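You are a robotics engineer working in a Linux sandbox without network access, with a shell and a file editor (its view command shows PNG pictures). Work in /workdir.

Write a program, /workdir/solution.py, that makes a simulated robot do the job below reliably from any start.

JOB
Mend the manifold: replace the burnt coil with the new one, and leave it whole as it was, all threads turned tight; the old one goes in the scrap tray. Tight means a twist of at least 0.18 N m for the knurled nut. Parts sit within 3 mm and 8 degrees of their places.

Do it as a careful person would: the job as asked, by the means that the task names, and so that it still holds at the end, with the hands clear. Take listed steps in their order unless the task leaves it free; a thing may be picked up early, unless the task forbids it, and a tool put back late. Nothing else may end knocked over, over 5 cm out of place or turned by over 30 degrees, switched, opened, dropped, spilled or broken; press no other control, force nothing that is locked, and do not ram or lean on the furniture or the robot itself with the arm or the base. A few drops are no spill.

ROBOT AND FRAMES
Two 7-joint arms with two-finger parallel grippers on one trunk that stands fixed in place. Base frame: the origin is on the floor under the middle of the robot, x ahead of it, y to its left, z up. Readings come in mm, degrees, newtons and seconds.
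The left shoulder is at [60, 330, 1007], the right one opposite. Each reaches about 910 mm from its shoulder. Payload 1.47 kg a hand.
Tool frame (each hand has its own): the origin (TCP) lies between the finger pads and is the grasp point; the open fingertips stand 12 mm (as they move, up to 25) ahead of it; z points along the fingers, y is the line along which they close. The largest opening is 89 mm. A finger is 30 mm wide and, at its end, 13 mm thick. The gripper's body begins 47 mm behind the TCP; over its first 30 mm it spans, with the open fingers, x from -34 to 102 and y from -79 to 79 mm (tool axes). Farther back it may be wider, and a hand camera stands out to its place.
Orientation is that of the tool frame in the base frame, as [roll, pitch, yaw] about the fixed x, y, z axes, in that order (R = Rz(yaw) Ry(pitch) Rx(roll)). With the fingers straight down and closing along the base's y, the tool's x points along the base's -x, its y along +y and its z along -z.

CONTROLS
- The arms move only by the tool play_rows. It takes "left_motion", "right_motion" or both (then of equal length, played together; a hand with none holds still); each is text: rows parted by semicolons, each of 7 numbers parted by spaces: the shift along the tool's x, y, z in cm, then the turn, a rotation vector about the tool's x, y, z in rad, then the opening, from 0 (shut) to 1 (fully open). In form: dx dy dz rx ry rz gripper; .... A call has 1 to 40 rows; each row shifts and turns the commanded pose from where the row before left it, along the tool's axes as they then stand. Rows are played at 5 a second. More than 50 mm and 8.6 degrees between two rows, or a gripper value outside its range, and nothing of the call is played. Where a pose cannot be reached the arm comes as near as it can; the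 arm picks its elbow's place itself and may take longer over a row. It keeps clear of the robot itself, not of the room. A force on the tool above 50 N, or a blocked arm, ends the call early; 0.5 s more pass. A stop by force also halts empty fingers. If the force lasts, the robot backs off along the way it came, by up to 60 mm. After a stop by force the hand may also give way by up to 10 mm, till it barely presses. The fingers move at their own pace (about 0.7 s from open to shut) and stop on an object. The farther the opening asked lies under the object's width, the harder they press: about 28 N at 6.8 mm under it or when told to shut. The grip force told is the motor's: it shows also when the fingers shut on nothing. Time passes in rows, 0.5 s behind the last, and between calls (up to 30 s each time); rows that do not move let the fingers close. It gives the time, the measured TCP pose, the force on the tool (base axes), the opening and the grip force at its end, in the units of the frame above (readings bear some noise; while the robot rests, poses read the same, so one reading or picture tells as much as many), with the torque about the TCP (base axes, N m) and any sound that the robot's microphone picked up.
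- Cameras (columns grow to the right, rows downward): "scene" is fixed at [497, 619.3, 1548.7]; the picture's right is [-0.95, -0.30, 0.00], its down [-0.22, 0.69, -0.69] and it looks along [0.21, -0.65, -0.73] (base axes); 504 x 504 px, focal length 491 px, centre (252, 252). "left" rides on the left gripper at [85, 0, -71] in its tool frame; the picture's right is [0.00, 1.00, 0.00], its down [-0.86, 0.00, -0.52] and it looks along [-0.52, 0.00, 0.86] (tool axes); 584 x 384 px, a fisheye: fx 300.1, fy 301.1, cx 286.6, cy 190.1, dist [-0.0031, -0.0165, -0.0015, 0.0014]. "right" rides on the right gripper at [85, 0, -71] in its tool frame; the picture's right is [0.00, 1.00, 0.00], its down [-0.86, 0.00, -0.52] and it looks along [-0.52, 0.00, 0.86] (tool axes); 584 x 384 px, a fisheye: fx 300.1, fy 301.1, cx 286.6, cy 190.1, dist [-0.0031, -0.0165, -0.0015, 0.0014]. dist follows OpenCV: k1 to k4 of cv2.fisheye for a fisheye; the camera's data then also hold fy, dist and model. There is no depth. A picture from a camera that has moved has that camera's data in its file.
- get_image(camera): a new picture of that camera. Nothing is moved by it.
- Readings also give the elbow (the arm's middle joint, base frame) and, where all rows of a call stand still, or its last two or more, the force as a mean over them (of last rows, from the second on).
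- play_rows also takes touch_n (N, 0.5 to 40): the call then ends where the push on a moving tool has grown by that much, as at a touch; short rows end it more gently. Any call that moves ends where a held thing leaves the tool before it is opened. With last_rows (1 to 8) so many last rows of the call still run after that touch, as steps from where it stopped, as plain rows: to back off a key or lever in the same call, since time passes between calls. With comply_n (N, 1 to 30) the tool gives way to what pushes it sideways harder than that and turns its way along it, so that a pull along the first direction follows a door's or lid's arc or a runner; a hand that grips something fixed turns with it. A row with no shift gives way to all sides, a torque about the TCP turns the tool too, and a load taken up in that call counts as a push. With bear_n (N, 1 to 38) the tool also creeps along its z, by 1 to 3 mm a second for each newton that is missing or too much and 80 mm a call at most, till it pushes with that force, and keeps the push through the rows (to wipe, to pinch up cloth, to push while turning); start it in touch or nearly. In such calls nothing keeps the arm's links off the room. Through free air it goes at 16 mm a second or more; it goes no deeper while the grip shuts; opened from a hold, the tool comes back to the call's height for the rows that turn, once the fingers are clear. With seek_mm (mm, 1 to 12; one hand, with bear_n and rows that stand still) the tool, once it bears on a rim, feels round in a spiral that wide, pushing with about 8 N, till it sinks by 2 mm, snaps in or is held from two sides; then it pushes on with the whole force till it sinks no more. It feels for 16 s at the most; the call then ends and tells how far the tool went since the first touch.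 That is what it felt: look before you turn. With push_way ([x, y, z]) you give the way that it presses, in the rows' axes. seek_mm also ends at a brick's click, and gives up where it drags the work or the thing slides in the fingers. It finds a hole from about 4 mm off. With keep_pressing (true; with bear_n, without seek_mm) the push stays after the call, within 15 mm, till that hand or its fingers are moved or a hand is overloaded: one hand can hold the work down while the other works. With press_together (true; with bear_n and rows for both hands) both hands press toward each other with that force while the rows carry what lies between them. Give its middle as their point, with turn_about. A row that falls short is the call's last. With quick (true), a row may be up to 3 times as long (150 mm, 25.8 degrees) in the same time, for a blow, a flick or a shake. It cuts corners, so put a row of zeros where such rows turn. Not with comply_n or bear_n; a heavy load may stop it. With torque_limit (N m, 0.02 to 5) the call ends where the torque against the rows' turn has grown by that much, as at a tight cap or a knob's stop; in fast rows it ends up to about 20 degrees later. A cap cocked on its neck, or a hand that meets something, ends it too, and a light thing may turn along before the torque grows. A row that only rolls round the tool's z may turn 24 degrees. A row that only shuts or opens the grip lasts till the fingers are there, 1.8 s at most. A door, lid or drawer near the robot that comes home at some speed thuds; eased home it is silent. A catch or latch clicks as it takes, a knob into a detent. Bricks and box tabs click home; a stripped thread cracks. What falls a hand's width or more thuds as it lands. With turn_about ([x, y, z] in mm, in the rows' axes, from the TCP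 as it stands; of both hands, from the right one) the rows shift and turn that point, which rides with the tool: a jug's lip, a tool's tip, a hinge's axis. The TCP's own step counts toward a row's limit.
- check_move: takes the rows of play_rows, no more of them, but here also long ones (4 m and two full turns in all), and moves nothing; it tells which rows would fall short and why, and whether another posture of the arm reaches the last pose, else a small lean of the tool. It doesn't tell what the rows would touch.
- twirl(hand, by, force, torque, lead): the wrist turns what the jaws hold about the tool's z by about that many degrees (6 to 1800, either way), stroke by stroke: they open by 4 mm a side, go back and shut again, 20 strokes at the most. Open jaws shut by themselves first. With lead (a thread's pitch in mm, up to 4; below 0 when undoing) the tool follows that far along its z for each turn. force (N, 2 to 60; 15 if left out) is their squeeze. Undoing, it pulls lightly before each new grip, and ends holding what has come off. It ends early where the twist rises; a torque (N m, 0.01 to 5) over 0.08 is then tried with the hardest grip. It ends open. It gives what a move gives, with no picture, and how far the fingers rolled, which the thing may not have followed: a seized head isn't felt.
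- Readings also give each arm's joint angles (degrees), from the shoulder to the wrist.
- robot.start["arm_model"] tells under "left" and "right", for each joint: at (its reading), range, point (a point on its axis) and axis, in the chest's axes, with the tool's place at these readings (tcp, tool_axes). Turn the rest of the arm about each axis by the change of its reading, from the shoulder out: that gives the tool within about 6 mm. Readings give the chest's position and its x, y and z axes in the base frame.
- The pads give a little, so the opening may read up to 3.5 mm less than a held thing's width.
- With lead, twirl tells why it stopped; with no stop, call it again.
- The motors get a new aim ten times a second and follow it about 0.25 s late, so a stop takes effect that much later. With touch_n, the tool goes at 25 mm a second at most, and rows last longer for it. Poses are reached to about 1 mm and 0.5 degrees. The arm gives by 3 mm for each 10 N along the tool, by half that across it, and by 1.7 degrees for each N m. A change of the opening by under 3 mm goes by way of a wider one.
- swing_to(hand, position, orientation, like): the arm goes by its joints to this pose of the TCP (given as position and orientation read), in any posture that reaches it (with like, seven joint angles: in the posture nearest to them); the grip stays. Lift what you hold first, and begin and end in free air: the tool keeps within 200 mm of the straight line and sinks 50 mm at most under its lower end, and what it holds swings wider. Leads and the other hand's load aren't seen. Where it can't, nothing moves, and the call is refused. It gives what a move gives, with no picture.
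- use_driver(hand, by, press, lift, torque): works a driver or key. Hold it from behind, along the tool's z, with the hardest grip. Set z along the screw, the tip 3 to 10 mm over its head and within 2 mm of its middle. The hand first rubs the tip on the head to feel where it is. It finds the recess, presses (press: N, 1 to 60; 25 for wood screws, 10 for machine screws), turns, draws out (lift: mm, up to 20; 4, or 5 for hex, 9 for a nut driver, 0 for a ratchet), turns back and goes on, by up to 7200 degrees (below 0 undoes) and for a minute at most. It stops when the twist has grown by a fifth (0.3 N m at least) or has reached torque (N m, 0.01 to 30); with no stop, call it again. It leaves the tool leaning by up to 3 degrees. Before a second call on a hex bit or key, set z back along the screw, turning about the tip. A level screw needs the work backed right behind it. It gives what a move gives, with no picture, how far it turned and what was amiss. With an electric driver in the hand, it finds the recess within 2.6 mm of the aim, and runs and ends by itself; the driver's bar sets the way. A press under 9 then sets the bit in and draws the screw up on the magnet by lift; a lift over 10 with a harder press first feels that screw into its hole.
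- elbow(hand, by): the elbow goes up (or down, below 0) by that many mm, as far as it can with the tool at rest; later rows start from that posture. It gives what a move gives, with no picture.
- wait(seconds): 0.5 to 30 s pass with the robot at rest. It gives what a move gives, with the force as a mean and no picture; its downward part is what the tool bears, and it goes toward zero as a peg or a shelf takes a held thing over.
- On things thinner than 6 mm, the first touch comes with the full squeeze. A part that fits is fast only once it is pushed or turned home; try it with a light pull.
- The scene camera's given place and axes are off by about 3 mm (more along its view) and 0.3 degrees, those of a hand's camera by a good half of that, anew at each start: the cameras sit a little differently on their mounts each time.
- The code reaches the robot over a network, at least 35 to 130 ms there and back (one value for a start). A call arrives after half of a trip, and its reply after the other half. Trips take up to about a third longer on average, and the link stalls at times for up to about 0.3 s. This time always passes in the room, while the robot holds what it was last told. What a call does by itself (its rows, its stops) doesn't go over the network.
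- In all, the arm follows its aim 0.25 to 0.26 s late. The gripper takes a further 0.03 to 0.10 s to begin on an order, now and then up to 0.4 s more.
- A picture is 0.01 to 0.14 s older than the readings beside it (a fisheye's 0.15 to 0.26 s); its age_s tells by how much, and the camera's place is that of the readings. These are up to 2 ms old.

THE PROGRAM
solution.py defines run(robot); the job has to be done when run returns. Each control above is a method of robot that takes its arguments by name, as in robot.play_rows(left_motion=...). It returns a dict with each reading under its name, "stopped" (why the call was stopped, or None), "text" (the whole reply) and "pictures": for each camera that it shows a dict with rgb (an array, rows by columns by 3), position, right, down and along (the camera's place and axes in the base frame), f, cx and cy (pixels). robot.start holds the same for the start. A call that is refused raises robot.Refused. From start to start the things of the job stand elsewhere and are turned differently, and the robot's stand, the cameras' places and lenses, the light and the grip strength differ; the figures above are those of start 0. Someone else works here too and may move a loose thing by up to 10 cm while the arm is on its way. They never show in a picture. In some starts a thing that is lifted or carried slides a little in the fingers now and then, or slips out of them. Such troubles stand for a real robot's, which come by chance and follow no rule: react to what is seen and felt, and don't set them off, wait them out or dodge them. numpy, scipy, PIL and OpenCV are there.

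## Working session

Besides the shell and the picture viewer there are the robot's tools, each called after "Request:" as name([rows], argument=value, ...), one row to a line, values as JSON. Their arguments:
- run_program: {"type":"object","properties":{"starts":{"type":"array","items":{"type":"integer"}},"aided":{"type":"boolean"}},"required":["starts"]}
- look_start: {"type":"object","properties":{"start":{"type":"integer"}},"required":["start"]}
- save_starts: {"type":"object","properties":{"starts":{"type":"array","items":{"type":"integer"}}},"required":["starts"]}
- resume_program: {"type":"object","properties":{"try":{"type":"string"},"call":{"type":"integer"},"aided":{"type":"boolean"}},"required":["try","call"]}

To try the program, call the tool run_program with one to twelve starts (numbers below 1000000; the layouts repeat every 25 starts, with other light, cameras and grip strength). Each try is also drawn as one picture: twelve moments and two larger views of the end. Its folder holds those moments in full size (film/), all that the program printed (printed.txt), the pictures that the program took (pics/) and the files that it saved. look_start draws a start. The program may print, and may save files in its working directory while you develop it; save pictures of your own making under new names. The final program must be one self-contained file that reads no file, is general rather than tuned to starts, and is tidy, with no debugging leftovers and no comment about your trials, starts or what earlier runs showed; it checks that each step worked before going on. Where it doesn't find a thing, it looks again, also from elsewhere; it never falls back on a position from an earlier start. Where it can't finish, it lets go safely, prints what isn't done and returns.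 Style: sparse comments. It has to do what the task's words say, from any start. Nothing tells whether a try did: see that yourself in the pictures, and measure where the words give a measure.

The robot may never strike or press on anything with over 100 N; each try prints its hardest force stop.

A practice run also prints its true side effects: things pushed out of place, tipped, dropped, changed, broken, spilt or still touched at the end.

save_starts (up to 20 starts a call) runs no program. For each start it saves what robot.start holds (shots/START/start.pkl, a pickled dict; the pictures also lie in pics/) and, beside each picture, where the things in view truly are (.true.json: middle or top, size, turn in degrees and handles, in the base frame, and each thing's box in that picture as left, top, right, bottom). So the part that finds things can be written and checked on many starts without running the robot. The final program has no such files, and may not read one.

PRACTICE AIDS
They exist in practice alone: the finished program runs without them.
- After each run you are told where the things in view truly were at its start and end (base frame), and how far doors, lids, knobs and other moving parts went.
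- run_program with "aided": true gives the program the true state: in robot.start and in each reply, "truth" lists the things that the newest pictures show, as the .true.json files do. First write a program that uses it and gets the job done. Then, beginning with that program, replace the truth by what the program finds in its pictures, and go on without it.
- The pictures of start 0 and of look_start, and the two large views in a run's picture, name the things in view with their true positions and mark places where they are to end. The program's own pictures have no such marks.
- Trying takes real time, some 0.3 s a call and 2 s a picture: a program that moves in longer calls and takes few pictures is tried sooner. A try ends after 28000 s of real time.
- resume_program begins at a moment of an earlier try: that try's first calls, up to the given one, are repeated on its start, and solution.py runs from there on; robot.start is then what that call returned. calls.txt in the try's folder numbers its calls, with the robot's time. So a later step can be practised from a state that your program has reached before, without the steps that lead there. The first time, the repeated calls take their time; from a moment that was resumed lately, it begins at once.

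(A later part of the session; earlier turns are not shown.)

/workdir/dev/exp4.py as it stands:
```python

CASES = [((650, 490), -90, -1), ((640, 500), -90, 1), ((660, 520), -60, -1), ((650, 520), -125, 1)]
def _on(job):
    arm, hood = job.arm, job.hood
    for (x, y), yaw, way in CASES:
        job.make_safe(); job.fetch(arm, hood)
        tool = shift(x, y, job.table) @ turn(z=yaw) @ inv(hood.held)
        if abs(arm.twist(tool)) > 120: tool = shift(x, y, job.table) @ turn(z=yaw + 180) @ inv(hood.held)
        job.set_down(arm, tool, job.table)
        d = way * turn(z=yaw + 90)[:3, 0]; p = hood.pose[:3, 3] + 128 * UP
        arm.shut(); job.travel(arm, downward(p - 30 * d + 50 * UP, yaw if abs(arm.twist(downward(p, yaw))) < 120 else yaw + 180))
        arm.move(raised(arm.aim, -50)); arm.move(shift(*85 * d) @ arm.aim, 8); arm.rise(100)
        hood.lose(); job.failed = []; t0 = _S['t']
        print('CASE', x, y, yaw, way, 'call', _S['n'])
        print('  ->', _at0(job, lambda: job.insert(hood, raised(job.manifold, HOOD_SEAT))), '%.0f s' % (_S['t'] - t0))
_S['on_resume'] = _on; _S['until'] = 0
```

```bash
cd /workdir && cat src/c_models.py src/d_arm.py
```

```text
# The things of the job and the hand

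STEM_PITCH = 58
SEAT = 56           # a coil's underside above the table
COIL_HEIGHT = 32
NUT_HEIGHT = 13
STEM_TIP = 100
THREAD_PITCH = 1.25
HOOD_SEAT = 24
HOOD_ROOF = 87
TRAY_FLOOR = 4

HAND_CAMERA = shift(85, 0, -71) @ turn(y=-31) @ turn(z=90)
MOUNT_SPREAD = np.array([2, 2, 2, 0.2, 0.2, 0.2])
GRASP_ROOM = 22     # by which the fingers open wider than a thing
ANY_LEAN = range(-180, 180, 5)


def fingertip(opening):
    """How far the fingertips stand ahead of the TCP."""
    return np.interp(opening, [0, 26, 45, 58, 70, 89], [25, 25, 24, 22, 19, 12.5])


HAND_BOXES = [((-34, -50, -77), (34, 50, -47)), ((-42, -56, -150), (42, 56, -77)),
              ((-12, -79, -90), (12, 79, -47)), ((34, -18, -120), (108, 18, -56)),
              ((-57, -25, -128), (-42, 25, -82)), ((-55, -55, -300), (55, 55, -150))]


def finger_boxes(opening):
    """Pads and links as (low, high) corners in the tool frame."""
    half, tip = opening / 2, fingertip(opening)
    boxes = []
    for x, inner, outer, back, front in [(15, half, half + 8, tip - 40, tip),
                                         (15, half + 6, half + 14, tip - 40, tip - 13),
                                         (16, half + 6, half + 30, -47, tip - 44)]:
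        boxes += [((-x, inner, back), (x, outer, front)), ((-x, -outer, back), (x, -inner, front))]
    return boxes


def tip_points(opening):
    return [(x, y * (opening / 2 + 4), fingertip(opening)) for x in (-15, 15) for y in (-1, 1)]


@functools.lru_cache(None)
def hand_points(opening):
    fingers = [block(*box, 9) for box in finger_boxes(opening)]
    return np.vstack(fingers + [block(*box, 19) for box in HAND_BOXES])


def handy(tool):
    """Whether the hand's body and camera stay above the fingertips."""
    return -28 <= leaning(tool) <= 55 and abs(tool[2, 1]) < 0.55


def coil_body(colour, at=(0, 0, 0)):
    return Solid(colour, rounded(26, 34, 3, 0) + at, rounded(26, 34, 3, COIL_HEIGHT) + at)


def coil_model(colour):
    return [coil_body(colour), Ring(colour, circle(17, COIL_HEIGHT), filled=False),
            Ring('dark', circle(9.6, COIL_HEIGHT)), Ring('dark', circle(9.6, 0), -1)]


def nut_model(colour, at=(0, 0, 0)):
    top = circle(23.6, NUT_HEIGHT) + at
    return [Solid(colour, circle(25, 0.6) + at, circle(24.6, NUT_HEIGHT - 1) + at, top),
            Ring(colour, top), Ring('dark', circle(8.5, NUT_HEIGHT) + at)]


def hood_model(at=(0, 0, 0)):
    return [Solid('dark', rounded(58, 18, 3, 88) + at, rounded(58, 18, 3, 111) + at),
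            Frame('pale', rounded(188, 68, 4, 87.5) + at, 1.7)]


PORT_BOX = (62, 45, 0), (79, 80, 20)


def coil_box(x=0, z=0):
    return (x - 13, -17, z), (x + 13, 17, z + COIL_HEIGHT)


def nut_box(x=0, z=0):
    return (x - 13, -13, z), (x + 13, 13, z + NUT_HEIGHT)


def manifold_boxes(empty=()):
    """The base with its feet and ports, the valves, the stems and what sits on them."""
    boxes = [((-103, -45, 0), (103, 45, 27)), ((-125, -38, 0), (125, 38, 5)),
             ((-78, -58, 0), (78, -45, 20)), PORT_BOX]
    for stem in (-1, 0, 1):
        x = stem * STEM_PITCH
        boxes += [((x - 17, -23, 0), (x + 17, 23, SEAT)), ((x - 4, -4, 0), (x + 4, 4, STEM_TIP))]
        if stem not in empty:
            boxes += [coil_box(x, SEAT), nut_box(x, SEAT + COIL_HEIGHT)]
    return np.array(boxes, float)


def walls(length, width, height, thickness):
    x, y = length / 2, width / 2
    return [((-x, -y, 0), (x, thickness - y, height)), ((-x, y - thickness, 0), (x, y, height)),
            ((-x, -y, 0), (thickness - x, y, height)), ((x - thickness, -y, 0), (x, y, height))]


def manifold_model(hood=False, empty=()):
    """The nuts and the sound coils, without those on the stems in `empty`."""
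    parts = hood_model((0, 0, HOOD_SEAT)) if hood else []
    for stem in {-1, 0, 1} - set(empty):
        parts += nut_model('brass', (stem * STEM_PITCH, 0, SEAT + COIL_HEIGHT))
        parts.append(coil_body('blue', (stem * STEM_PITCH, 0, SEAT)))
    return parts


class Thing:
    """A loose thing. Its first part is its core: what is seen from afar, and gripped."""
    grips = []                  # tool yaw against the thing, width between the pads, cost
    length = None               # between its ends, if it can be gripped by them
    grip_offset = 0, 0          # of the pads from the core's middle: toward the camera, upward
    leans = [0]                 # of the tool against the thing, with which it can be fitted
    play = 12                   # by which it may slide across the fingers
    twins = [np.eye(4)]         # turns that leave the core's outline nearly as it is
    round = False
    sided = True                # it matters which end is up

    def __init__(self, name, parts, boxes, patch):
        self.name, self.parts, self.boxes = name, parts, np.array(boxes, float)
        self.colour, self.patch = parts[0].colour, patch
        self.centre = (parts[0].corners.min(0) + parts[0].corners.max(0)) / 2
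        self.points = np.vstack([block(low, high, 13) for low, high in self.boxes])
        self.radius = norm(self.points[:, :2], axis=1).max()
        self.pose = self.last = None
        self.missed = 0             # searches in vain; each next one is made from elsewhere
        self.held = None            # its pose in the tool frame
        self.bias = np.eye(4)       # from its fitted pose in the fingers to the true one

    def spread(self, six):
        return [*six[:5], 0 if self.round else six[5]]

    def lowest(self, pose):
        return apply(pose, self.points)[:, 2].min()

    def intrusion(self, tool, opening):
        """How deep the hand at that pose, in the thing's frame, is in anything but the core."""
        return 0

    def as_last(self, pose):
        """Of the poses that look like that one, the nearest to the last known."""
        return aligned(pose, self.last)

    def lose(self, near=None):
        self.last = next(pose for pose in (near, self.pose, self.last) if pose is not None)
        self.pose = self.held = None


class Coil(Thing):
    grips = [(90, 26, 0), (270, 26, 0), (0, 34, 10), (180, 34, 10)]
    length = COIL_HEIGHT
    grip_offset = 0, 8
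    leans = range(0, 31, 5)
    twins = [nudge([0, 0, 0, *axis]) @ turn(z=yaw) for yaw in (0, 90)
             for axis in [(0, 0, 0), (180, 0, 0), (90, 0, 0), (-90, 0, 0), (0, 90, 0), (0, -90, 0)]]

    def __init__(self, name, colour):
        super().__init__(name, coil_model(colour), [coil_box()], 18)


class BurntCoil(Coil):
    leans = ANY_LEAN
    sided = False


class Nut(Thing):
    grips = [(yaw, 26, 0) for yaw in range(0, 360, 20)]
    length = NUT_HEIGHT
    grip_offset = 0, 5.7
    play = 0                    # so small a thing's distance from the camera shows poorly
    twins = [np.eye(4), turn(x=180)]
    round = True

    def __init__(self):
        super().__init__('nut', nut_model('shiny'), [nut_box()], 13)
        self.points = self.parts[0].corners

    def flipped(self, pose):
        return pose @ shift(*self.centre) @ turn(x=180) @ shift(*-self.centre)

    def as_last(self, pose):
        return pose if pose[:3, 2] @ self.last[:3, 2] > -0.3 else self.flipped(pose)


class Hood(Thing):
    grips = [(0, 18, 0), (180, 18, 0), (90, 58, 40), (270, 58, 40)]
    grip_offset = 5, 3.5
    twins = [turn(x=roll) for roll in range(0, 360, 10)]

    def __init__(self):
        roof, handle = ((-95.5, -35.5, 85), (95.5, 35.5, 89)), ((-29, -9, 89), (29, 9, 111))
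        super().__init__('hood', hood_model(), walls(191, 71, 89, 3) + [roof, handle], 14)

    def intrusion(self, tool, opening):
        points = apply(tool, hand_points(opening))
        over = np.all(np.abs(points[:, :2]) < (100, 40), axis=1)
        return (HOOD_ROOF + 4 - points[over, 2]).max(initial=0)


class Tray(Thing):
    def __init__(self):
        body = Solid('red', rounded(130, 100, 8, 0), rounded(130, 100, 8, 35), spacing=5)
        super().__init__('tray', [body], walls(130, 100, 35, 7), 55)


# Arms

class Trouble(Exception):
    """A step went wrong in a way that may be mended."""


class Arm:
    """One arm with its hand and camera. `aim` follows the pose that the rows have commanded."""
    FULL = 88.7

    def __init__(self, robot, name, readings):
        self.robot, self.name, self.readings = robot, name, readings
        self.side = 1 if name == 'left' else -1
        self.shoulder = np.array([60, 330 * self.side, 1007])
        self.home = downward((560, 580 * self.side, 1070), -90 * self.side)
        self.mount = np.zeros(6)
        self.grip = min(self.opening / self.FULL, 1)
        self.load = self.width = None
        self.aim, self.samples = self.pose, 1

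    def read(self, key):
        return self.readings[f'{self.name}_{key}']

    @property
    def pose(self):
        pose = shift(*self.read('position'))
        pose[:3, :3] = Rotation.from_euler('xyz', self.read('orientation'), degrees=True).as_matrix()
        return pose

    @property
    def opening(self):
        return self.read('gripper_width')

    @property
    def wrist(self):
        """The last joint's angle, growing with the hand's yaw."""
        return self.side * self.read('joint angles')[6]

    @property
    def contorted(self):
        angles = self.read('joint angles')
        return max(abs(angles[0]), abs(angles[2])) > 125

    def bearing(self, pose):
        return heading(pose[:3, 3] - 247 * pose[:3, 2] - self.shoulder)

    def twist(self, pose):
        """About what `wrist` would be at that pose."""
        return wrap(heading(pose[:3, 1]) + 90 - self.bearing(pose))

    def spare(self, pose):
        """The reach that is left at that pose."""
        out = pose[:3, 3] - 247 * pose[:3, 2] - self.shoulder
        axial = out @ pose[:3, 2]
        return 648 - np.hypot(axial, norm(out - axial * pose[:3, 2]) - 76)

    def capped(self, pose, lowest):
        """That pose, sunk as far as the reach demands but not under that height."""
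        while self.spare(pose) < 2 and pose[2, 3] >= lowest + 1:
            pose = raised(pose, -min(max(2 - self.spare(pose), 1), pose[2, 3] - lowest))
        return pose

    def drawn_in(self, pose):
        """That pose, moved toward the shoulder as far as the reach demands."""
        while self.spare(pose) < 4:
            pose = shift(*3 * unit(self.shoulder - pose[:3, 3])[:2]) @ pose
        return pose

    def reaches(self, pose):
        return abs(self.twist(pose)) < 125 and min(self.spare(pose), self.spare(raised(pose, 32))) > 4

    def way(self, start, goal, step=35):
        """Poses along a straight line; the hand turns the way that its wrist allows."""
        def yaw(pose):
            return self.wrist + wrap(self.twist(pose) - self.wrist) + self.bearing(pose)

        swing = self.twist(goal) + self.bearing(goal) - yaw(start)
        if gap(start, goal)[1] < 20:
            swing = 0
        rest = Rotation.from_matrix((inv(turn(z=swing) @ start) @ goal)[:3, :3]).as_rotvec(degrees=True)
        count = int(max(gap(start, goal)[0] / step, (abs(swing) + norm(rest)) / 8.4)) + 1
        poses = []
        for t in np.arange(1, count + 1) / count:
            poses.append(turn(z=swing * t) @ start @ turn(*rest * t))
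            poses[-1][:3, 3] = (1 - t) * start[:3, 3] + t * goal[:3, 3]
        return poses

    def play(self, poses, **options):
        """Goes through the poses; tells whether a stop that was asked for ended the way."""
        for first in range(0, len(poses), 40):
            rows, aim = [], self.aim
            for pose in poses[first:first + 40]:
                step, aim = inv(aim) @ pose, pose
                row = [*step[:3, 3] / 10, *Rotation.from_matrix(step[:3, :3]).as_rotvec(), self.grip]
                rows.append(' '.join(f'{value:.5f}' for value in row))
            reply = self.robot.play_rows(**{f'{self.name}_motion': '; '.join(rows)}, **options)
            self.readings.update(reply)
            self.aim, stop = aim, reply['stopped'] or ''
            astray = max(gap(self.aim, self.pose)) > 7
            if stop or astray or 'out of reach' in reply['text'] or 'bear_n' in options:
                self.aim, self.samples = self.pose, 1
            if self.load and self.opening < self.width - 7:
                thing, self.load = self.load, None
                thing.lose(self.pose @ thing.held)
                raise Trouble(f'the {thing.name} slipped out of the fingers')
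            if 'asked' in stop:
                return True
            if (stop or astray) and 'bear_n' not in options:
                raise Trouble(f'the {self.name} arm was held up: {stop or "out of reach"}')
        return False

    def follow(self, poses):
        """Moves through free air, which also shows where `aim` truly is."""
        self.play(poses)
        self.samples = min(self.samples + 1, 5)
        error = inv(self.aim) @ self.pose
        six = np.r_[error[:3, 3], Rotation.from_matrix(error[:3, :3]).as_rotvec(degrees=True)]
        self.aim = self.aim @ nudge(six / self.samples)

    def move(self, goal, step=35):
        self.follow(self.way(self.aim, goal, step))

    def swing_home(self):
        """Goes home by the joints, into the plain posture with the elbow up."""
        like = [-self.side * self.bearing(self.home), 30, 0, 80, 0, 80, self.side * self.twist(self.home)]
        orientation = Rotation.from_matrix(self.home[:3, :3]).as_euler('xyz', degrees=True)
        with contextlib.suppress(self.robot.Refused):
            self.readings.update(self.robot.swing_to(hand=self.name, position=self.home[:3, 3].tolist(),
                                                     orientation=orientation.tolist(), like=like))
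        self.aim, self.samples = self.pose, 1
        if gap(self.aim, self.home)[0] > 30:
            self.move(self.home)

    def rise(self, by, step=20):
        self.move(self.capped(raised(self.aim, by), self.aim[2, 3]), step)

    def probe(self, by, force=3.0):
        """Goes straight up (down, below 0) until a touch; tells whether there was one."""
        start, samples = self.aim, self.samples
        touched = self.play(self.way(start, raised(start, by), 4), touch_n=force)
        if touched:
            self.aim, self.samples = raised(start, self.pose[2, 3] - start[2, 3]), min(samples, 2)
        return touched

    def roll(self, angle, rise=0.0, pace=23, **options):
        """Turns the hand about its fingers' axis; positive is anticlockwise from above."""
        count = int(abs(angle) / pace) + 1
        steps = np.arange(1, count + 1) / count
        return self.play([self.aim @ shift(z=-rise * t) @ turn(z=-angle * t) for t in steps], **options)

    def open(self, width):
        self.load, self.grip = None, min(width / self.FULL, 1)
        self.play([self.aim])

    def shut(self):
        self.grip = 0
        self.play([self.aim])
        return self.opening

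    def hold(self, thing, held):
        self.load, self.width = thing, self.opening
        thing.held, thing.bias = held, np.eye(4)

    def torque(self, samples=4):
        """The mean twist against a clockwise turn."""
        values = [self.read('ft_torque')[2]]
        while len(values) < samples:
            self.readings.update(self.robot.wait(seconds=0.5))
            values.append(self.read('ft_torque')[2])
        return np.mean(values)

    def look(self):
        self.play([self.aim])
        picture = self.robot.get_image(camera=self.name)['pictures'][self.name]
        return View(picture, self.mount, self.opening)
```

```bash
cd /workdir && cat src/f_job.py && cat dev/debug.py && EXP=dev/exp4.py dev/build 041_start339 46
```

```text
# The job

WRIST_LIMIT = 148
TIGHT = 0.22
PULL = 10           # lift by which a thread that holds is sure to be felt


class Job(Bench):
    def first_views(self):
        """The pictures of the start and then, for as long as is asked, others."""
        pictures = self.robot.start['pictures']
        views = [View(pictures['scene'], np.zeros(6))]
        views += [View(pictures[arm.name], arm.mount, arm.opening) for arm in self.arms]
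        for arm in self.arms:
            arm.swing_home()
        yield views
        yield views + [arm.look() for arm in self.arms] + [self.scene()]
        for arm in self.arms:
            self.travel(arm, downward((560, 120 * arm.side, 1100), 180))
            views.append(arm.look())
            yield views

    def survey(self):
        for views in self.first_views():
            self.manifold, score = spot_manifold(views, range(680, 801, 20))
            if score < 0.35:
                continue
            self.arm = self.arms[bool(self.manifold[1, 3] < 0)]
            point = self.manifold[:3, 3] - 40 * unit((self.manifold[:3, 3] - self.arm.shoulder) * [1, 1, 0])
            near = self.views_round(self.arm, point, 250)
            guess, _ = spot_manifold(near, self.table + np.arange(-30, 31, 10))
            self.manifold, share = fit(manifold_model(hood=True), guess, near,
                                       [20, 20, 20, 0, 0, 5], calibrate=True)
            if share > 0.35:
                break
        else:
            raise Trouble('the manifold was not found')
        self.hood.pose = raised(self.manifold, HOOD_SEAT)
        views = views + near + [self.other(self.arm).look(), self.scene()]
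        self.map_table(views)
        for thing in (self.tray, self.new):
            thing.pose = self.find(thing, views)

    def feel_height(self):
        """Touches the hood's roof, which tells how high the camera truly sits."""
        arm = self.arm
        arm.open(44)
        plan = self.best(arm, self.grasps(self.hood, True), self.hood)
        if plan is None:
            raise Trouble('the hood cannot be got at')
        self.travel(arm, raised(plan[0], 30))
        touched = arm.probe(-50)
        error = arm.pose[2, 3] - fingertip(arm.opening) - (self.table + HOOD_SEAT + HOOD_ROOF)
        if not touched or abs(error) > 8:
            raise Trouble('the hood is not where it was seen')
        arm.mount[:3] -= error * HAND_CAMERA[2, :3]
        self.manifold = raised(self.manifold, error)
        for thing in self.things:
            if thing.pose is not None:
                thing.pose = raised(thing.pose, error)

    def lift_hood(self):
        self.fetch(self.arm, self.hood)
        self.park(self.arm)

    def inspect(self):
        """Measures the open manifold from close by and tells the burnt coil by its colour."""
        views = self.views_round(self.arm, self.manifold[:3, 3], STEM_TIP + 55)
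        blue = []
        for stem in (-1, 0, 1):
            body = apply(self.manifold, block((-10, -14, 4), (10, 14, 24), 5) + (stem * STEM_PITCH, 0, SEAT))
            blue.append(np.mean([view.shows('blue', body[None])[0] for view in views]))
        self.stem = int(np.argmin(blue)) - 1
        pose, share = fit(manifold_model(empty=[self.stem]), self.manifold, views,
                          [3, 3, 0, 0, 0, 1], (5, 3, 2, 2), calibrate=True)
        if share < 0.45 or min(blue) > 0.6 * sorted(blue)[1]:
            raise Trouble('the burnt coil cannot be told from the others')
        self.manifold = pose
        self.old.pose, self.nut.pose = self.place(SEAT), self.place(SEAT + COIL_HEIGHT)

    def over_nut(self, rise=0.0):
        """Where the hand grips the nut on its stem, turned as it is now."""
        point = self.place(SEAT + COIL_HEIGHT + 1.5 + fingertip(26) + rise)[:3, 3]
        return downward(point, heading(self.arm.aim[:3, 1]) - 90)

    def regrip_nut(self, wrist, rise):
        """Opens, turns the wrist to that angle and grips the nut again."""
        arm = self.arm
        arm.open(37)
        arm.roll(wrist - arm.wrist)
        arm.move(self.over_nut(rise))
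        if abs(arm.shut() - 25.5) > 2.5:
            self.nut.lose()
            raise Trouble('the fingers missed the nut')

    def reach_nut(self, rise):
        arm = self.arm
        arm.open(37)
        self.travel(arm, self.over_nut(rise + 25))
        if arm.probe(-25) and arm.pose[2, 3] > self.over_nut(rise + 2.5)[2, 3]:
            self.nut.lose()
            raise Trouble('the fingers met something on the way to the nut')

    def take_nut(self):
        """Takes the nut in hand, from the stem by undoing it until a light pull lifts it."""
        arm, nut = self.arm, self.nut
        self.locate(nut)
        if not self.on_stem(nut):
            return self.fetch(arm, nut)
        rise = nut.pose[2, 3] - self.place(SEAT + COIL_HEIGHT)[2, 3]
        self.reach_nut(rise)
        for _ in range(16):
            self.regrip_nut(-WRIST_LIMIT, rise)
            gain = 2 * WRIST_LIMIT * THREAD_PITCH / 360
            arm.roll(2 * WRIST_LIMIT, gain)
            rise += gain
            nut.pose = self.place(SEAT + COIL_HEIGHT + rise)
            held = inv(arm.pose) @ nut.pose
            if not arm.probe(PULL, force=4):
                arm.hold(nut, held)
                arm.rise(22 - PULL, 10)
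                self.check_hold(arm)
                return
        nut.lose()
        raise Trouble('the nut does not come off')

    def undo_nut(self):
        self.take_nut()
        self.park(self.arm)

    def in_tray(self):
        self.locate(self.old)
        self.locate(self.tray)
        x, y, z = apply(inv(self.tray.pose) @ self.old.pose, self.old.centre)
        return abs(x) < 50 and abs(y) < 35 and z < 30

    def plan_drop(self, arm):
        options = []
        for x, y in [(0, 0), (-20, 0), (20, 0), (0, -12), (0, 12)]:
            placings = self.placings(arm, apply(self.tray.pose, (x, y, TRAY_FLOOR)), any_face=True)
            options += [(tool, cost + 0.3 * np.hypot(x, y), opening) for tool, cost, opening in placings]
        return self.best(arm, options, self.old)

    def carry_to_tray(self, arm):
        """Tells whether that hand set the burnt coil in the tray, or left it for the other one."""
        for _ in range(4):
            plan = self.plan_drop(arm)
            if plan is None:
                self.park(arm, self.other(arm))
                return False
            self.travel(arm, arm.capped(raised(plan[0], 90), plan[0][2, 3]))
            moved = self.sight(arm, self.tray)
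            if self.tray.pose is None:
                break
            if moved < 6 and self.set_down(arm, plan[0], self.table + TRAY_FLOOR):
                if self.sight(arm, self.tray) > 10:
                    self.old.lose()
                return True
        raise Trouble('the tray cannot be got at')

    def scrap_coil(self):
        """A coil that has fallen into the tray is set down properly too, if it can be gripped."""
        for _ in range(4):
            inside = self.in_tray()
            nearest = min(self.arms, key=lambda arm: norm(self.tray.pose[:3, 3] - arm.shoulder))
            arm = self.arm if self.on_stem(self.old) else nearest
            if inside and self.choose_grasp(arm, self.old) is None:
                return
            self.fetch(arm, self.old)
            if self.carry_to_tray(arm) and self.in_tray():
                return
        raise Trouble('the burnt coil is not in the tray')

    def present(self, seat, height):
        """Holds the load level over its seat, allowing for how it sits in the fingers."""
        arm, thing = self.arm, self.arm.load
        self.travel(arm, raised(seat, height) @ inv(thing.held))
        for _ in range(4):
            if abs(arm.opening - arm.width) > 2.5:
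                raise Trouble(f'the {thing.name} hangs askew')
            slid = self.check_hold(arm)
            arm.move(raised(seat, height) @ inv(thing.held), 10)
            if slid < 2.5:
                break

    def standing(self, seat):
        """How high the load is over its seat."""
        self.check_hold(self.arm)
        return (self.arm.pose @ self.arm.load.held)[2, 3] - seat[2, 3]

    def insert(self, thing, seat):
        """Fetches the thing and lowers it on to its seat, feeling about where it catches."""
        arm = self.arm
        self.fetch(arm, thing)
        height = self.table + STEM_TIP + (9 if thing is self.hood else 14) - seat[2, 3]
        if abs(arm.twist(seat @ inv(thing.held))) > 120:
            seat = seat @ turn(z=180)
        for _ in range(4):
            self.present(seat, height)
            arm.probe(-height - 8, force=4)
            if self.standing(seat) > 2:
                arm.play([arm.aim] * 2, bear_n=8, seek_mm=5, push_way=list(-arm.aim[2, :3]))
                arm.probe(-height, force=4)
            left = self.standing(seat)
            if left < 2:
                self.release(arm, seat[2, 3], 45)
                return self.check_seated(thing, seat)
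            arm.rise(height - left, 10)
        raise Trouble(f'the {thing.name} does not go home')

    def check_seated(self, thing, seat):
        """Looks from where the hand is and, if that leaves a doubt, from all round."""
        def sits(pose):
            distance, angle = gap(aligned(pose, seat), seat)
            return distance < 2.5 and (tilt(pose) if thing.round else angle) < 5

        pose, share = fit(thing.parts, seat, [self.arm.look()], thing.spread([0.5, 0.5, 3, 0, 0, 5]))
        if share < 0.4 or not sits(pose):
            thing.lose(seat)
            self.locate(thing)
            if not sits(thing.pose):
                raise Trouble(f'the {thing.name} does not sit right')
        thing.pose = seat

    def start_nut(self):
        """Sets the nut on the stem and turns it until a light pull shows that the thread holds."""
        arm, nut = self.arm, self.nut
        self.take_nut()
        self.travel(arm, self.over_nut(30))
        for again in range(3):
            arm.roll(WRIST_LIMIT - arm.wrist)
            seat = shift(*self.place(STEM_TIP)[:3, 3]) @ turn(z=heading((arm.aim @ nut.held)[:3, 0]))
            self.present(seat, 14)
            arm.probe(-26)
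            if self.standing(seat) > -3 or again:
                arm.play([arm.aim] * 2, bear_n=6, seek_mm=4, push_way=list(-arm.aim[2, :3]))
            if (arm.pose @ nut.held)[2, 3] < seat[2, 3] - 9:
                arm.rise(26, 10)
                arm.hold(nut, nut.flipped(nut.held))
                raise Trouble('the nut slides over the thread: it is the wrong way up')
            start = inv(seat) @ arm.aim
            angles = np.linspace(0, -WRIST_LIMIT - arm.wrist, 40)[1:]
            arm.play([seat @ turn(z=angle) @ start for angle in angles], bear_n=3)
            height = (arm.pose @ nut.held)[2, 3] - self.table
            if arm.probe(PULL, force=4):
                nut.pose, nut.held = self.place(height), None
                return arm.open(37)
            arm.rise(22 - PULL, 10)
        raise Trouble('the nut does not take the thread')

    def snug(self, zero):
        """Turns on in small steps while the nut resists; returns the most twist that it bore."""
        arm = self.arm
        twists, most = [], 0
        while len(twists) < 14 and most < TIGHT + 0.05 and arm.wrist > -WRIST_LIMIT - 15:
            arm.roll(-4)
            twists.append(arm.read('ft_torque')[2] - zero)
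            most = max(most, sum(twists[-3:]) / 3)
            if len(twists) == 4 and most < 0.06:
                break
        return most

    def fit_nut(self):
        arm, nut = self.arm, self.nut
        self.start_nut()
        seat = self.place(SEAT + COIL_HEIGHT)
        rise = max(nut.pose[2, 3] - seat[2, 3], 0)
        zero = arm.torque(4)
        for _ in range(16):
            self.regrip_nut(WRIST_LIMIT, rise)
            gain = min(2 * WRIST_LIMIT * THREAD_PITCH / 360, rise)
            met = arm.roll(-2 * WRIST_LIMIT, -gain, 23 if rise > 2 else 15, torque_limit=0.15)
            rise -= gain
            nut.pose = raised(seat, rise)
            met = met or arm.read('ft_torque')[2] - zero > 0.1
            if met and rise > 3.5 and arm.torque(4) - zero > 0.1:
                raise Trouble('the nut binds before it is home')
            if met and self.snug(zero) > TIGHT:
                arm.open(40)
                arm.rise(30)
                return self.check_seated(nut, seat)
        raise Trouble('the nut does not get tight')

    def make_safe(self):
        """Empties both hands and lifts them clear."""
        for arm in self.arms:
            with contextlib.suppress(Trouble):
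                if arm.load:
                    self.park(arm)
            if arm.load:
                arm.probe(-150)
                self.release(arm)
            with contextlib.suppress(Trouble):
                if self.room is not None and arm.aim[2, 3] < self.table + 240:
                    if arm.opening > 5:
                        arm.open(arm.opening + 10)
                    arm.rise(self.table + 240 - arm.aim[2, 3])
            if arm.contorted and self.room is not None:
                with contextlib.suppress(Trouble):
                    self.travel(arm, downward((380, 420 * arm.side, 1100), 180))
                arm.swing_home()

    def attempt(self, step):
        """Does a step, from a safe state again after each trouble; returns what stopped it, if anything."""
        why = None
        for _ in range(8):
            try:
                if why:
                    self.make_safe()
                return step()
            except Exception as trouble:
                why = str(trouble) or repr(trouble)
        return why

    def stand_back(self):
        self.make_safe()
        if self.room is not None:
            for arm in self.arms:
                self.go_home(arm)

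    def run(self):
        steps = [
            ('find the manifold', self.survey),
            ('measure its height', self.feel_height),
            ('take the hood off', self.lift_hood),
            ('tell the burnt coil', self.inspect),
            ('undo the nut', self.undo_nut),
            ('put the burnt coil in the tray', self.scrap_coil),
            ('fit the new coil', lambda: self.insert(self.new, self.place(SEAT))),
            ('fit and tighten the nut', self.fit_nut),
            ('put the hood back', lambda: self.insert(self.hood, raised(self.manifold, HOOD_SEAT))),
        ]
        undone, stuck = [], False
        for name, step in steps:
            why = 'not reached' if stuck else self.attempt(step)
            if why:
                undone.append(f'{name} ({why})')
                stuck = stuck or step != self.scrap_coil or self.on_stem(self.old)
        why = self.attempt(self.stand_back)
        undone += [f'take the hands clear ({why})'] * bool(why)
        print('Not done: ' + '; '.join(undone) + '.' if undone else 'The manifold is mended.')


def run(robot):
    Job(robot).run()


# ---- development wrapper ----
import json as _json, pickle as _pickle, os as _os, time as _time, functools as _ft, traceback as _tb, glob as _glob
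np.set_printoptions(precision=2, suppress=True, linewidth=200)
_S = {'n': 0, 't': 0, 'truth': None, 'pic': '', 'depth': 0}
def _p(p): return 'None' if p is None else '(%.1f %.1f %.1f y%.1f t%.1f)' % (*p[:3, 3], heading(p[:3, 0]), tilt(p))
def _f(v):
    if isinstance(v, np.ndarray) and v.shape == (4, 4): return _p(v)
    if isinstance(v, (Thing, Arm)): return v.name
    if isinstance(v, (float, np.floating)): return '%.2f' % v
    if isinstance(v, tuple): return '(' + ' '.join(map(_f, v)) + ')'
    if isinstance(v, (list, range, View)): return '.'
    return str(v)[:60]
def _log(*a):
    _S['log'].write('%4d %6.1f ' % (_S['n'], _S['t']) + '  ' * _S['depth'] + ' '.join(map(str, a)) + '\n'); _S['log'].flush()
class _Robot:
    def __init__(s, robot, old, upto):
        s.robot, s.old, s.upto, s.Refused = robot, old, upto, robot.Refused
        s.start = old[0][2] if old else robot.start
        s.out = open('replies.pkl', 'wb'); s.save('start', {}, s.start)
    def save(s, name, kw, r):
        r = dict(r); r['pictures'] = {c: {**p, 'rgb': cv2.imencode('.png', np.asarray(p['rgb']))[1]} for c, p in r.get('pictures', {}).items()}
        _pickle.dump((name, kw, r), s.out); s.out.flush()
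    def __getattr__(s, name):
        def call(**kw):
            _S['n'] += 1
            if _S['n'] <= s.upto:
                n, k, r = s.old[_S['n']]
                if n != name: raise RuntimeError('replay diverged at %d: %s vs %s' % (_S['n'], n, name))
            else:
                try: r = _S.get('hook', lambda f, name, kw: f(**kw))(getattr(s.robot, name), name, kw)
                except s.Refused as e:
                    print(_S['n'], 'REFUSED', name, str(e)[:150]); _log('REFUSED', name, e); _S['n'] -= 1; raise
            s.save(name, kw, r)
            _S['t'] = r.get('time', _S['t'])
            if name == 'get_image':
                _S['truth'] = r.get('truth')
                _log('IMG', kw['camera'])
            elif name != 'check_move':
                h = 'right' if 'right_motion' in kw else 'left'
                ex = [l for l in r['text'].split('\n') if not l.startswith(('right_', 'chest', 'left_', 'time', 'left joints', 'stopped', 'stops so'))]
                rows = kw.get(h + '_motion', '')
                _log('>', h[0], rows.count(';') + 1, {k: v for k, v in kw.items() if 'motion' not in k and k != 'push_way'} or '', r[h + '_position'], 'j7', r[h + '_joint angles'][6], 'F', r.get(h + '_mean force', r[h + '_ft_force']), 'tz', r[h + '_ft_torque'][2], 'w', r[h + '_gripper_width'], r[h + '_grasp_force'],
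                     (r['stopped'] or '').split('; the commanded')[0].replace('the force on the tool changed by as much as was asked', 'TOUCH')[:200], ex or '')
            return r
        return call
def _load(f):
    out = []
    with open(f, 'rb') as h:
        while True:
            try: n, k, r = _pickle.load(h)
            except EOFError: return out
            for p in r['pictures'].values(): p['rgb'] = cv2.imdecode(p['rgb'], -1)
            out.append((n, k, r))
_TN = {'nut': 'knurled nut', 'hood': 'clear hood', 'tray': 'scrap tray'}
def _cmp(thing, pose):
    if not _S['truth'] or pose is None: return ''
    c = apply(pose, (thing.points.max(0) + thing.points.min(0)) / 2)
    ts = [t for t in _S['truth'] if t['name'] == _TN.get(thing.name, thing.name) and 'centre' in t]
    if not ts: return 'not in truth'
    t = min(ts, key=lambda t: norm(c - t['centre']))
    return 'ERR %s yaw %.1f tilt %.1f/%s' % (c - t['centre'], wrap(heading(pose[:3, 0]) - t['yaw'], 180) if thing.name != 'nut' else 0, tilt(pose), t['tilt'])
def _wrapm(cls, name):
    f = getattr(cls, name)
    @_ft.wraps(f)
    def g(self, *a, **k):
        _log(name, *map(_f, a)); _S['depth'] += 1
        try: r = f(self, *a, **k)
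        except Trouble as e:
            if not hasattr(e, 'told'): e.told = 1; _log('TROUBLE', e); print('%d %.0fs TROUBLE %s' % (_S['n'], _S['t'], str(e)[:90]))
            raise
        except Exception as e:
            if not hasattr(e, 'told'): e.told = 1; _log('BUG', _tb.format_exc()); print('BUG', _tb.format_exc()[-900:])
            raise
        finally: _S['depth'] -= 1
        ex = ''
        if name == 'check_hold' and a[0].load:
            t = a[0].load; ex = '%s held %s %s' % (t.name, _p(turn(y=180) @ t.held), _cmp(t, a[0].pose @ t.held))
        if name in ('sight', 'check_seated') or (name == 'locate' and r):
            t = [x for x in a if isinstance(x, Thing)][0]; ex = '%s %s %s' % (t.name, _p(t.pose), _cmp(t, t.pose))
            if name == 'locate': print('  found', ex)
        if name in ('find', 'recognise'): ex = '%s %s' % (a[0].name, _cmp(a[0], r))
        if name in ('survey', 'feel_height', 'inspect'): ex = 'M %s mount %s' % (_p(self.manifold), self.arm.mount)
        if (r is not None and r is not False) or ex: _log('=', name, _f(r), ex)
        return r
    setattr(cls, name, g)
for _c in (Bench, Job):
    for _n, _v in list(vars(_c).items()):
        if callable(_v) and not isinstance(_v, staticmethod) and _n not in ('__init__', 'other', 'scene', 'footprint', 'clearance', 'best', 'lowered', 'place', 'over_nut', 'attempt', 'run', 'first_views', 'fit_load', 'grasps', 'on_stem', 'lifted', 'in_view', 'hide_decoys', 'sightings', 'placings', 'free_places', 'go_home', 'watcher', 'views_round', 'standing') and not _n.startswith('_'): _wrapm(_c, _n)
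_fit, _bfit = fit, best_fit
def fit(parts, pose, views, *a, **k):
    r = _fit(parts, pose, views, *a, **k)
    if not _S.get('inbest'): _log('fit', _p(r[0]), '%.2f' % r[1])
    return r
def best_fit(*a, **k):
    _S['inbest'] = 1; r = _bfit(*a, **k); _S['inbest'] = 0; _log('bestfit', _p(r[0]), '%.2f' % r[1]); return r
def _save(job):
    st = dict(n=_S['n'], step=_S['step'], job={k: getattr(job, k) for k in ('manifold', 'stem', 'surface', 'room', 'failed')}, arm=job.arm and job.arm.name,
              arms=[{**{k: getattr(a, k) for k in ('mount', 'aim', 'grip', 'width', 'samples')}, 'load': a.load and a.load.name} for a in job.arms],
              things=[{k: getattr(t, k) for k in ('pose', 'last', 'held', 'bias')} for t in job.things])
    import zlib
    with open('states.pkl', 'ab') as h: _pickle.dump((_S['n'], zlib.compress(_pickle.dumps(st))), h)
    _log('STATE', _S['step'])
def _restore(job, run, n):
    import zlib
    st = None
    with open('/workdir/runs/%s/states.pkl' % run, 'rb') as h:
        while True:
            try: k, z = _pickle.load(h)
            except EOFError: break
            if k == n: st = _pickle.loads(zlib.decompress(z))
    vars(job).update(st['job']); job.arm = job.arms[st['arm'] == 'right']
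    for t, d in zip(job.things, st['things']): vars(t).update(d)
    for a, d in zip(job.arms, st['arms']):
        vars(a).update(d); a.load = next((t for t in job.things if t.name == d['load']), None)
    _S['n'] = n; _S['from'] = st['step']
_S['step'] = -1; _S['from'] = None
_at0, _ms0 = Job.attempt, Job.make_safe
def _at1(self, step):
    _S['step'] += 1
    if _S['from'] is not None:
        if _S['step'] < _S['from']: return None
        if _S['step'] == _S['from']: _S.get('on_resume', Job.make_safe)(self)
    if _S['step'] > _S.get('until', 99) and step != self.stand_back: return 'skipped'
    _save(self); return _at0(self, step)
def _ms1(self): _save(self); return _ms0(self)
Job.attempt, Job.make_safe = _at1, _ms1
def run(robot, resume=RESUME):
    _S['log'] = open('log.txt', 'w')
    _S['job'] = job = Job(_Robot(robot, [], 0))
    if resume: _restore(job, *resume)
    job.run()
    print('calls %d time %.0f cpu %.0f' % (_S['n'], _S['t'], _time.process_time()))
_vi = View.__init__
def _vinit(self, *a, **k): _vi(self, *a, **k); self.n = _S['n']
View.__init__ = _vinit
def _case(name):
    f = getattr(Bench, name)
    def g(self, thing, views, *a):
        with open('cases.pkl', 'ab') as h:
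            _pickle.dump(dict(kind=name, thing=thing.name, views=[(v.n, v.mount.copy()) for v in views], args=a, M=self.manifold, stem=self.stem, surface=np.packbits(self.surface), poses={t.name: t.pose for t in self.things}), h)
        return f(self, thing, views, *a)
    setattr(Bench, name, g)
_case('sightings'); _case('recognise')
1778 solution.py
```

Request:
resume_program(try="041_start339", call=46, aided=true)

```text
start 339: the program ran to its end; ended at 1146 s after 690 calls; force stops 0; side effects: none; picture: runs/044_start339/film.png
truly, at the start (base frame, mm): coil middle [675.0, 308.0, 812.0], turned -90.0 degrees; new coil middle [579.0, 341.0, 756.0], turned 17.0 degrees; coil middle [675.0, 192.0, 812.0], turned -90.0 degrees; clear hood middle [675.0, 250.0, 819.0], turned -90.0 degrees; knurled nut middle [675.0, 308.0, 834.0], turned -90.0 degrees; knurled nut middle [675.0, 250.0, 834.0], turned -90.0 degrees; knurled nut middle [675.0, 192.0, 834.0], turned -90.0 degrees; burnt coil middle [675.0, 250.0, 812.0], turned -90.0 degrees; scrap tray top [693.0, -29.0, 744.0], turned -130.0 degrees; scrap tray middle [693.0, -29.0, 757.0], turned -130.0 degrees
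truly, at the end (base frame, mm): coil middle [675.0, 308.0, 812.0], turned -90.0 degrees; new coil middle [579.0, 341.0, 756.0], turned 17.0 degrees; coil middle [675.0, 192.0, 812.0], turned -90.0 degrees; clear hood middle [674.0, 249.0, 819.0], turned -90.0 degrees; knurled nut middle [675.0, 308.0, 834.0], turned -90.0 degrees; knurled nut middle [675.0, 250.0, 834.0], turned -90.0 degrees; knurled nut middle [675.0, 192.0, 834.0], turned -90.0 degrees; burnt coil middle [675.0, 250.0, 812.0], turned -90.0 degrees; scrap tray top [693.0, -29.0, 744.0], turned -130.0 degrees
CASE 650 490 -90 -1 call 70
  found hood (617.6 491.9 775.9 y-89.8 t90.2) ERR [2.15 0.79 0.72] yaw 0.2 tilt 90.2/90
  found hood (682.9 581.5 739.6 y-150.2 t0.0) ERR [-0.12  0.52  0.07] yaw -0.2 tilt 0.0/0
  -> None 274 s
CASE 640 500 -90 1 call 280
  found hood (673.3 500.1 777.3 y-89.5 t90.1) ERR [-1.21  0.61  2.22] yaw 0.5 tilt 90.1/90
  found hood (667.0 704.1 776.5 y-179.1 t89.8) ERR [0.89 2.65 1.67] yaw -0.1 tilt 89.8/90
380 571s TROUBLE the hood could not be set down
388 581s TROUBLE the hood could not be set down
  found hood (629.2 650.2 739.6 y-133.6 t0.0) ERR [0.16 0.18 0.07] yaw 0.4 tilt 0.0/0
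  -> None 243 s
CASE 660 520 -60 -1 call 460
  found hood (632.3 504.4 777.3 y-59.8 t90.8) ERR [2.35 1.46 1.59] yaw 0.2 tilt 90.8/90
489 740s TROUBLE the hood slipped out of the fingers
  found hood (625.9 504.5 777.5 y-58.0 t90.8) ERR [1.87 2.08 1.73] yaw 0.0 tilt 90.8/90
519 794s TROUBLE the hood slipped out of the fingers
  found hood (622.3 536.8 777.1 y-41.9 t90.2) ERR [1.3  1.49 1.94] yaw 0.1 tilt 90.2/90
  found hood (659.7 628.8 739.6 y18.2 t0.0) ERR [0.75 0.84 0.07] yaw 0.2 tilt 0.0/0
  -> None 231 s
CASE 650 520 -125 1 call 621
  found hood (671.5 498.2 778.6 y54.5 t90.2) ERR [-1.33  0.92  0.48] yaw 0.5 tilt 90.2/90
  found hood (678.5 703.6 776.7 y-5.4 t90.1) ERR [1.31 2.3  1.62] yaw -0.4 tilt 90.1/90
  found hood (657.6 628.2 739.6 y24.9 t0.0) ERR [0.63 0.24 0.07] yaw -0.1 tilt 0.0/0
  -> None 183 s
Not done: undo the nut (skipped); put the burnt coil in the tray (not reached); fit the new coil (not reached); fit and tighten the nut (not reached); put the hood back (not reached).
calls 736 time 1146 cpu 197
```

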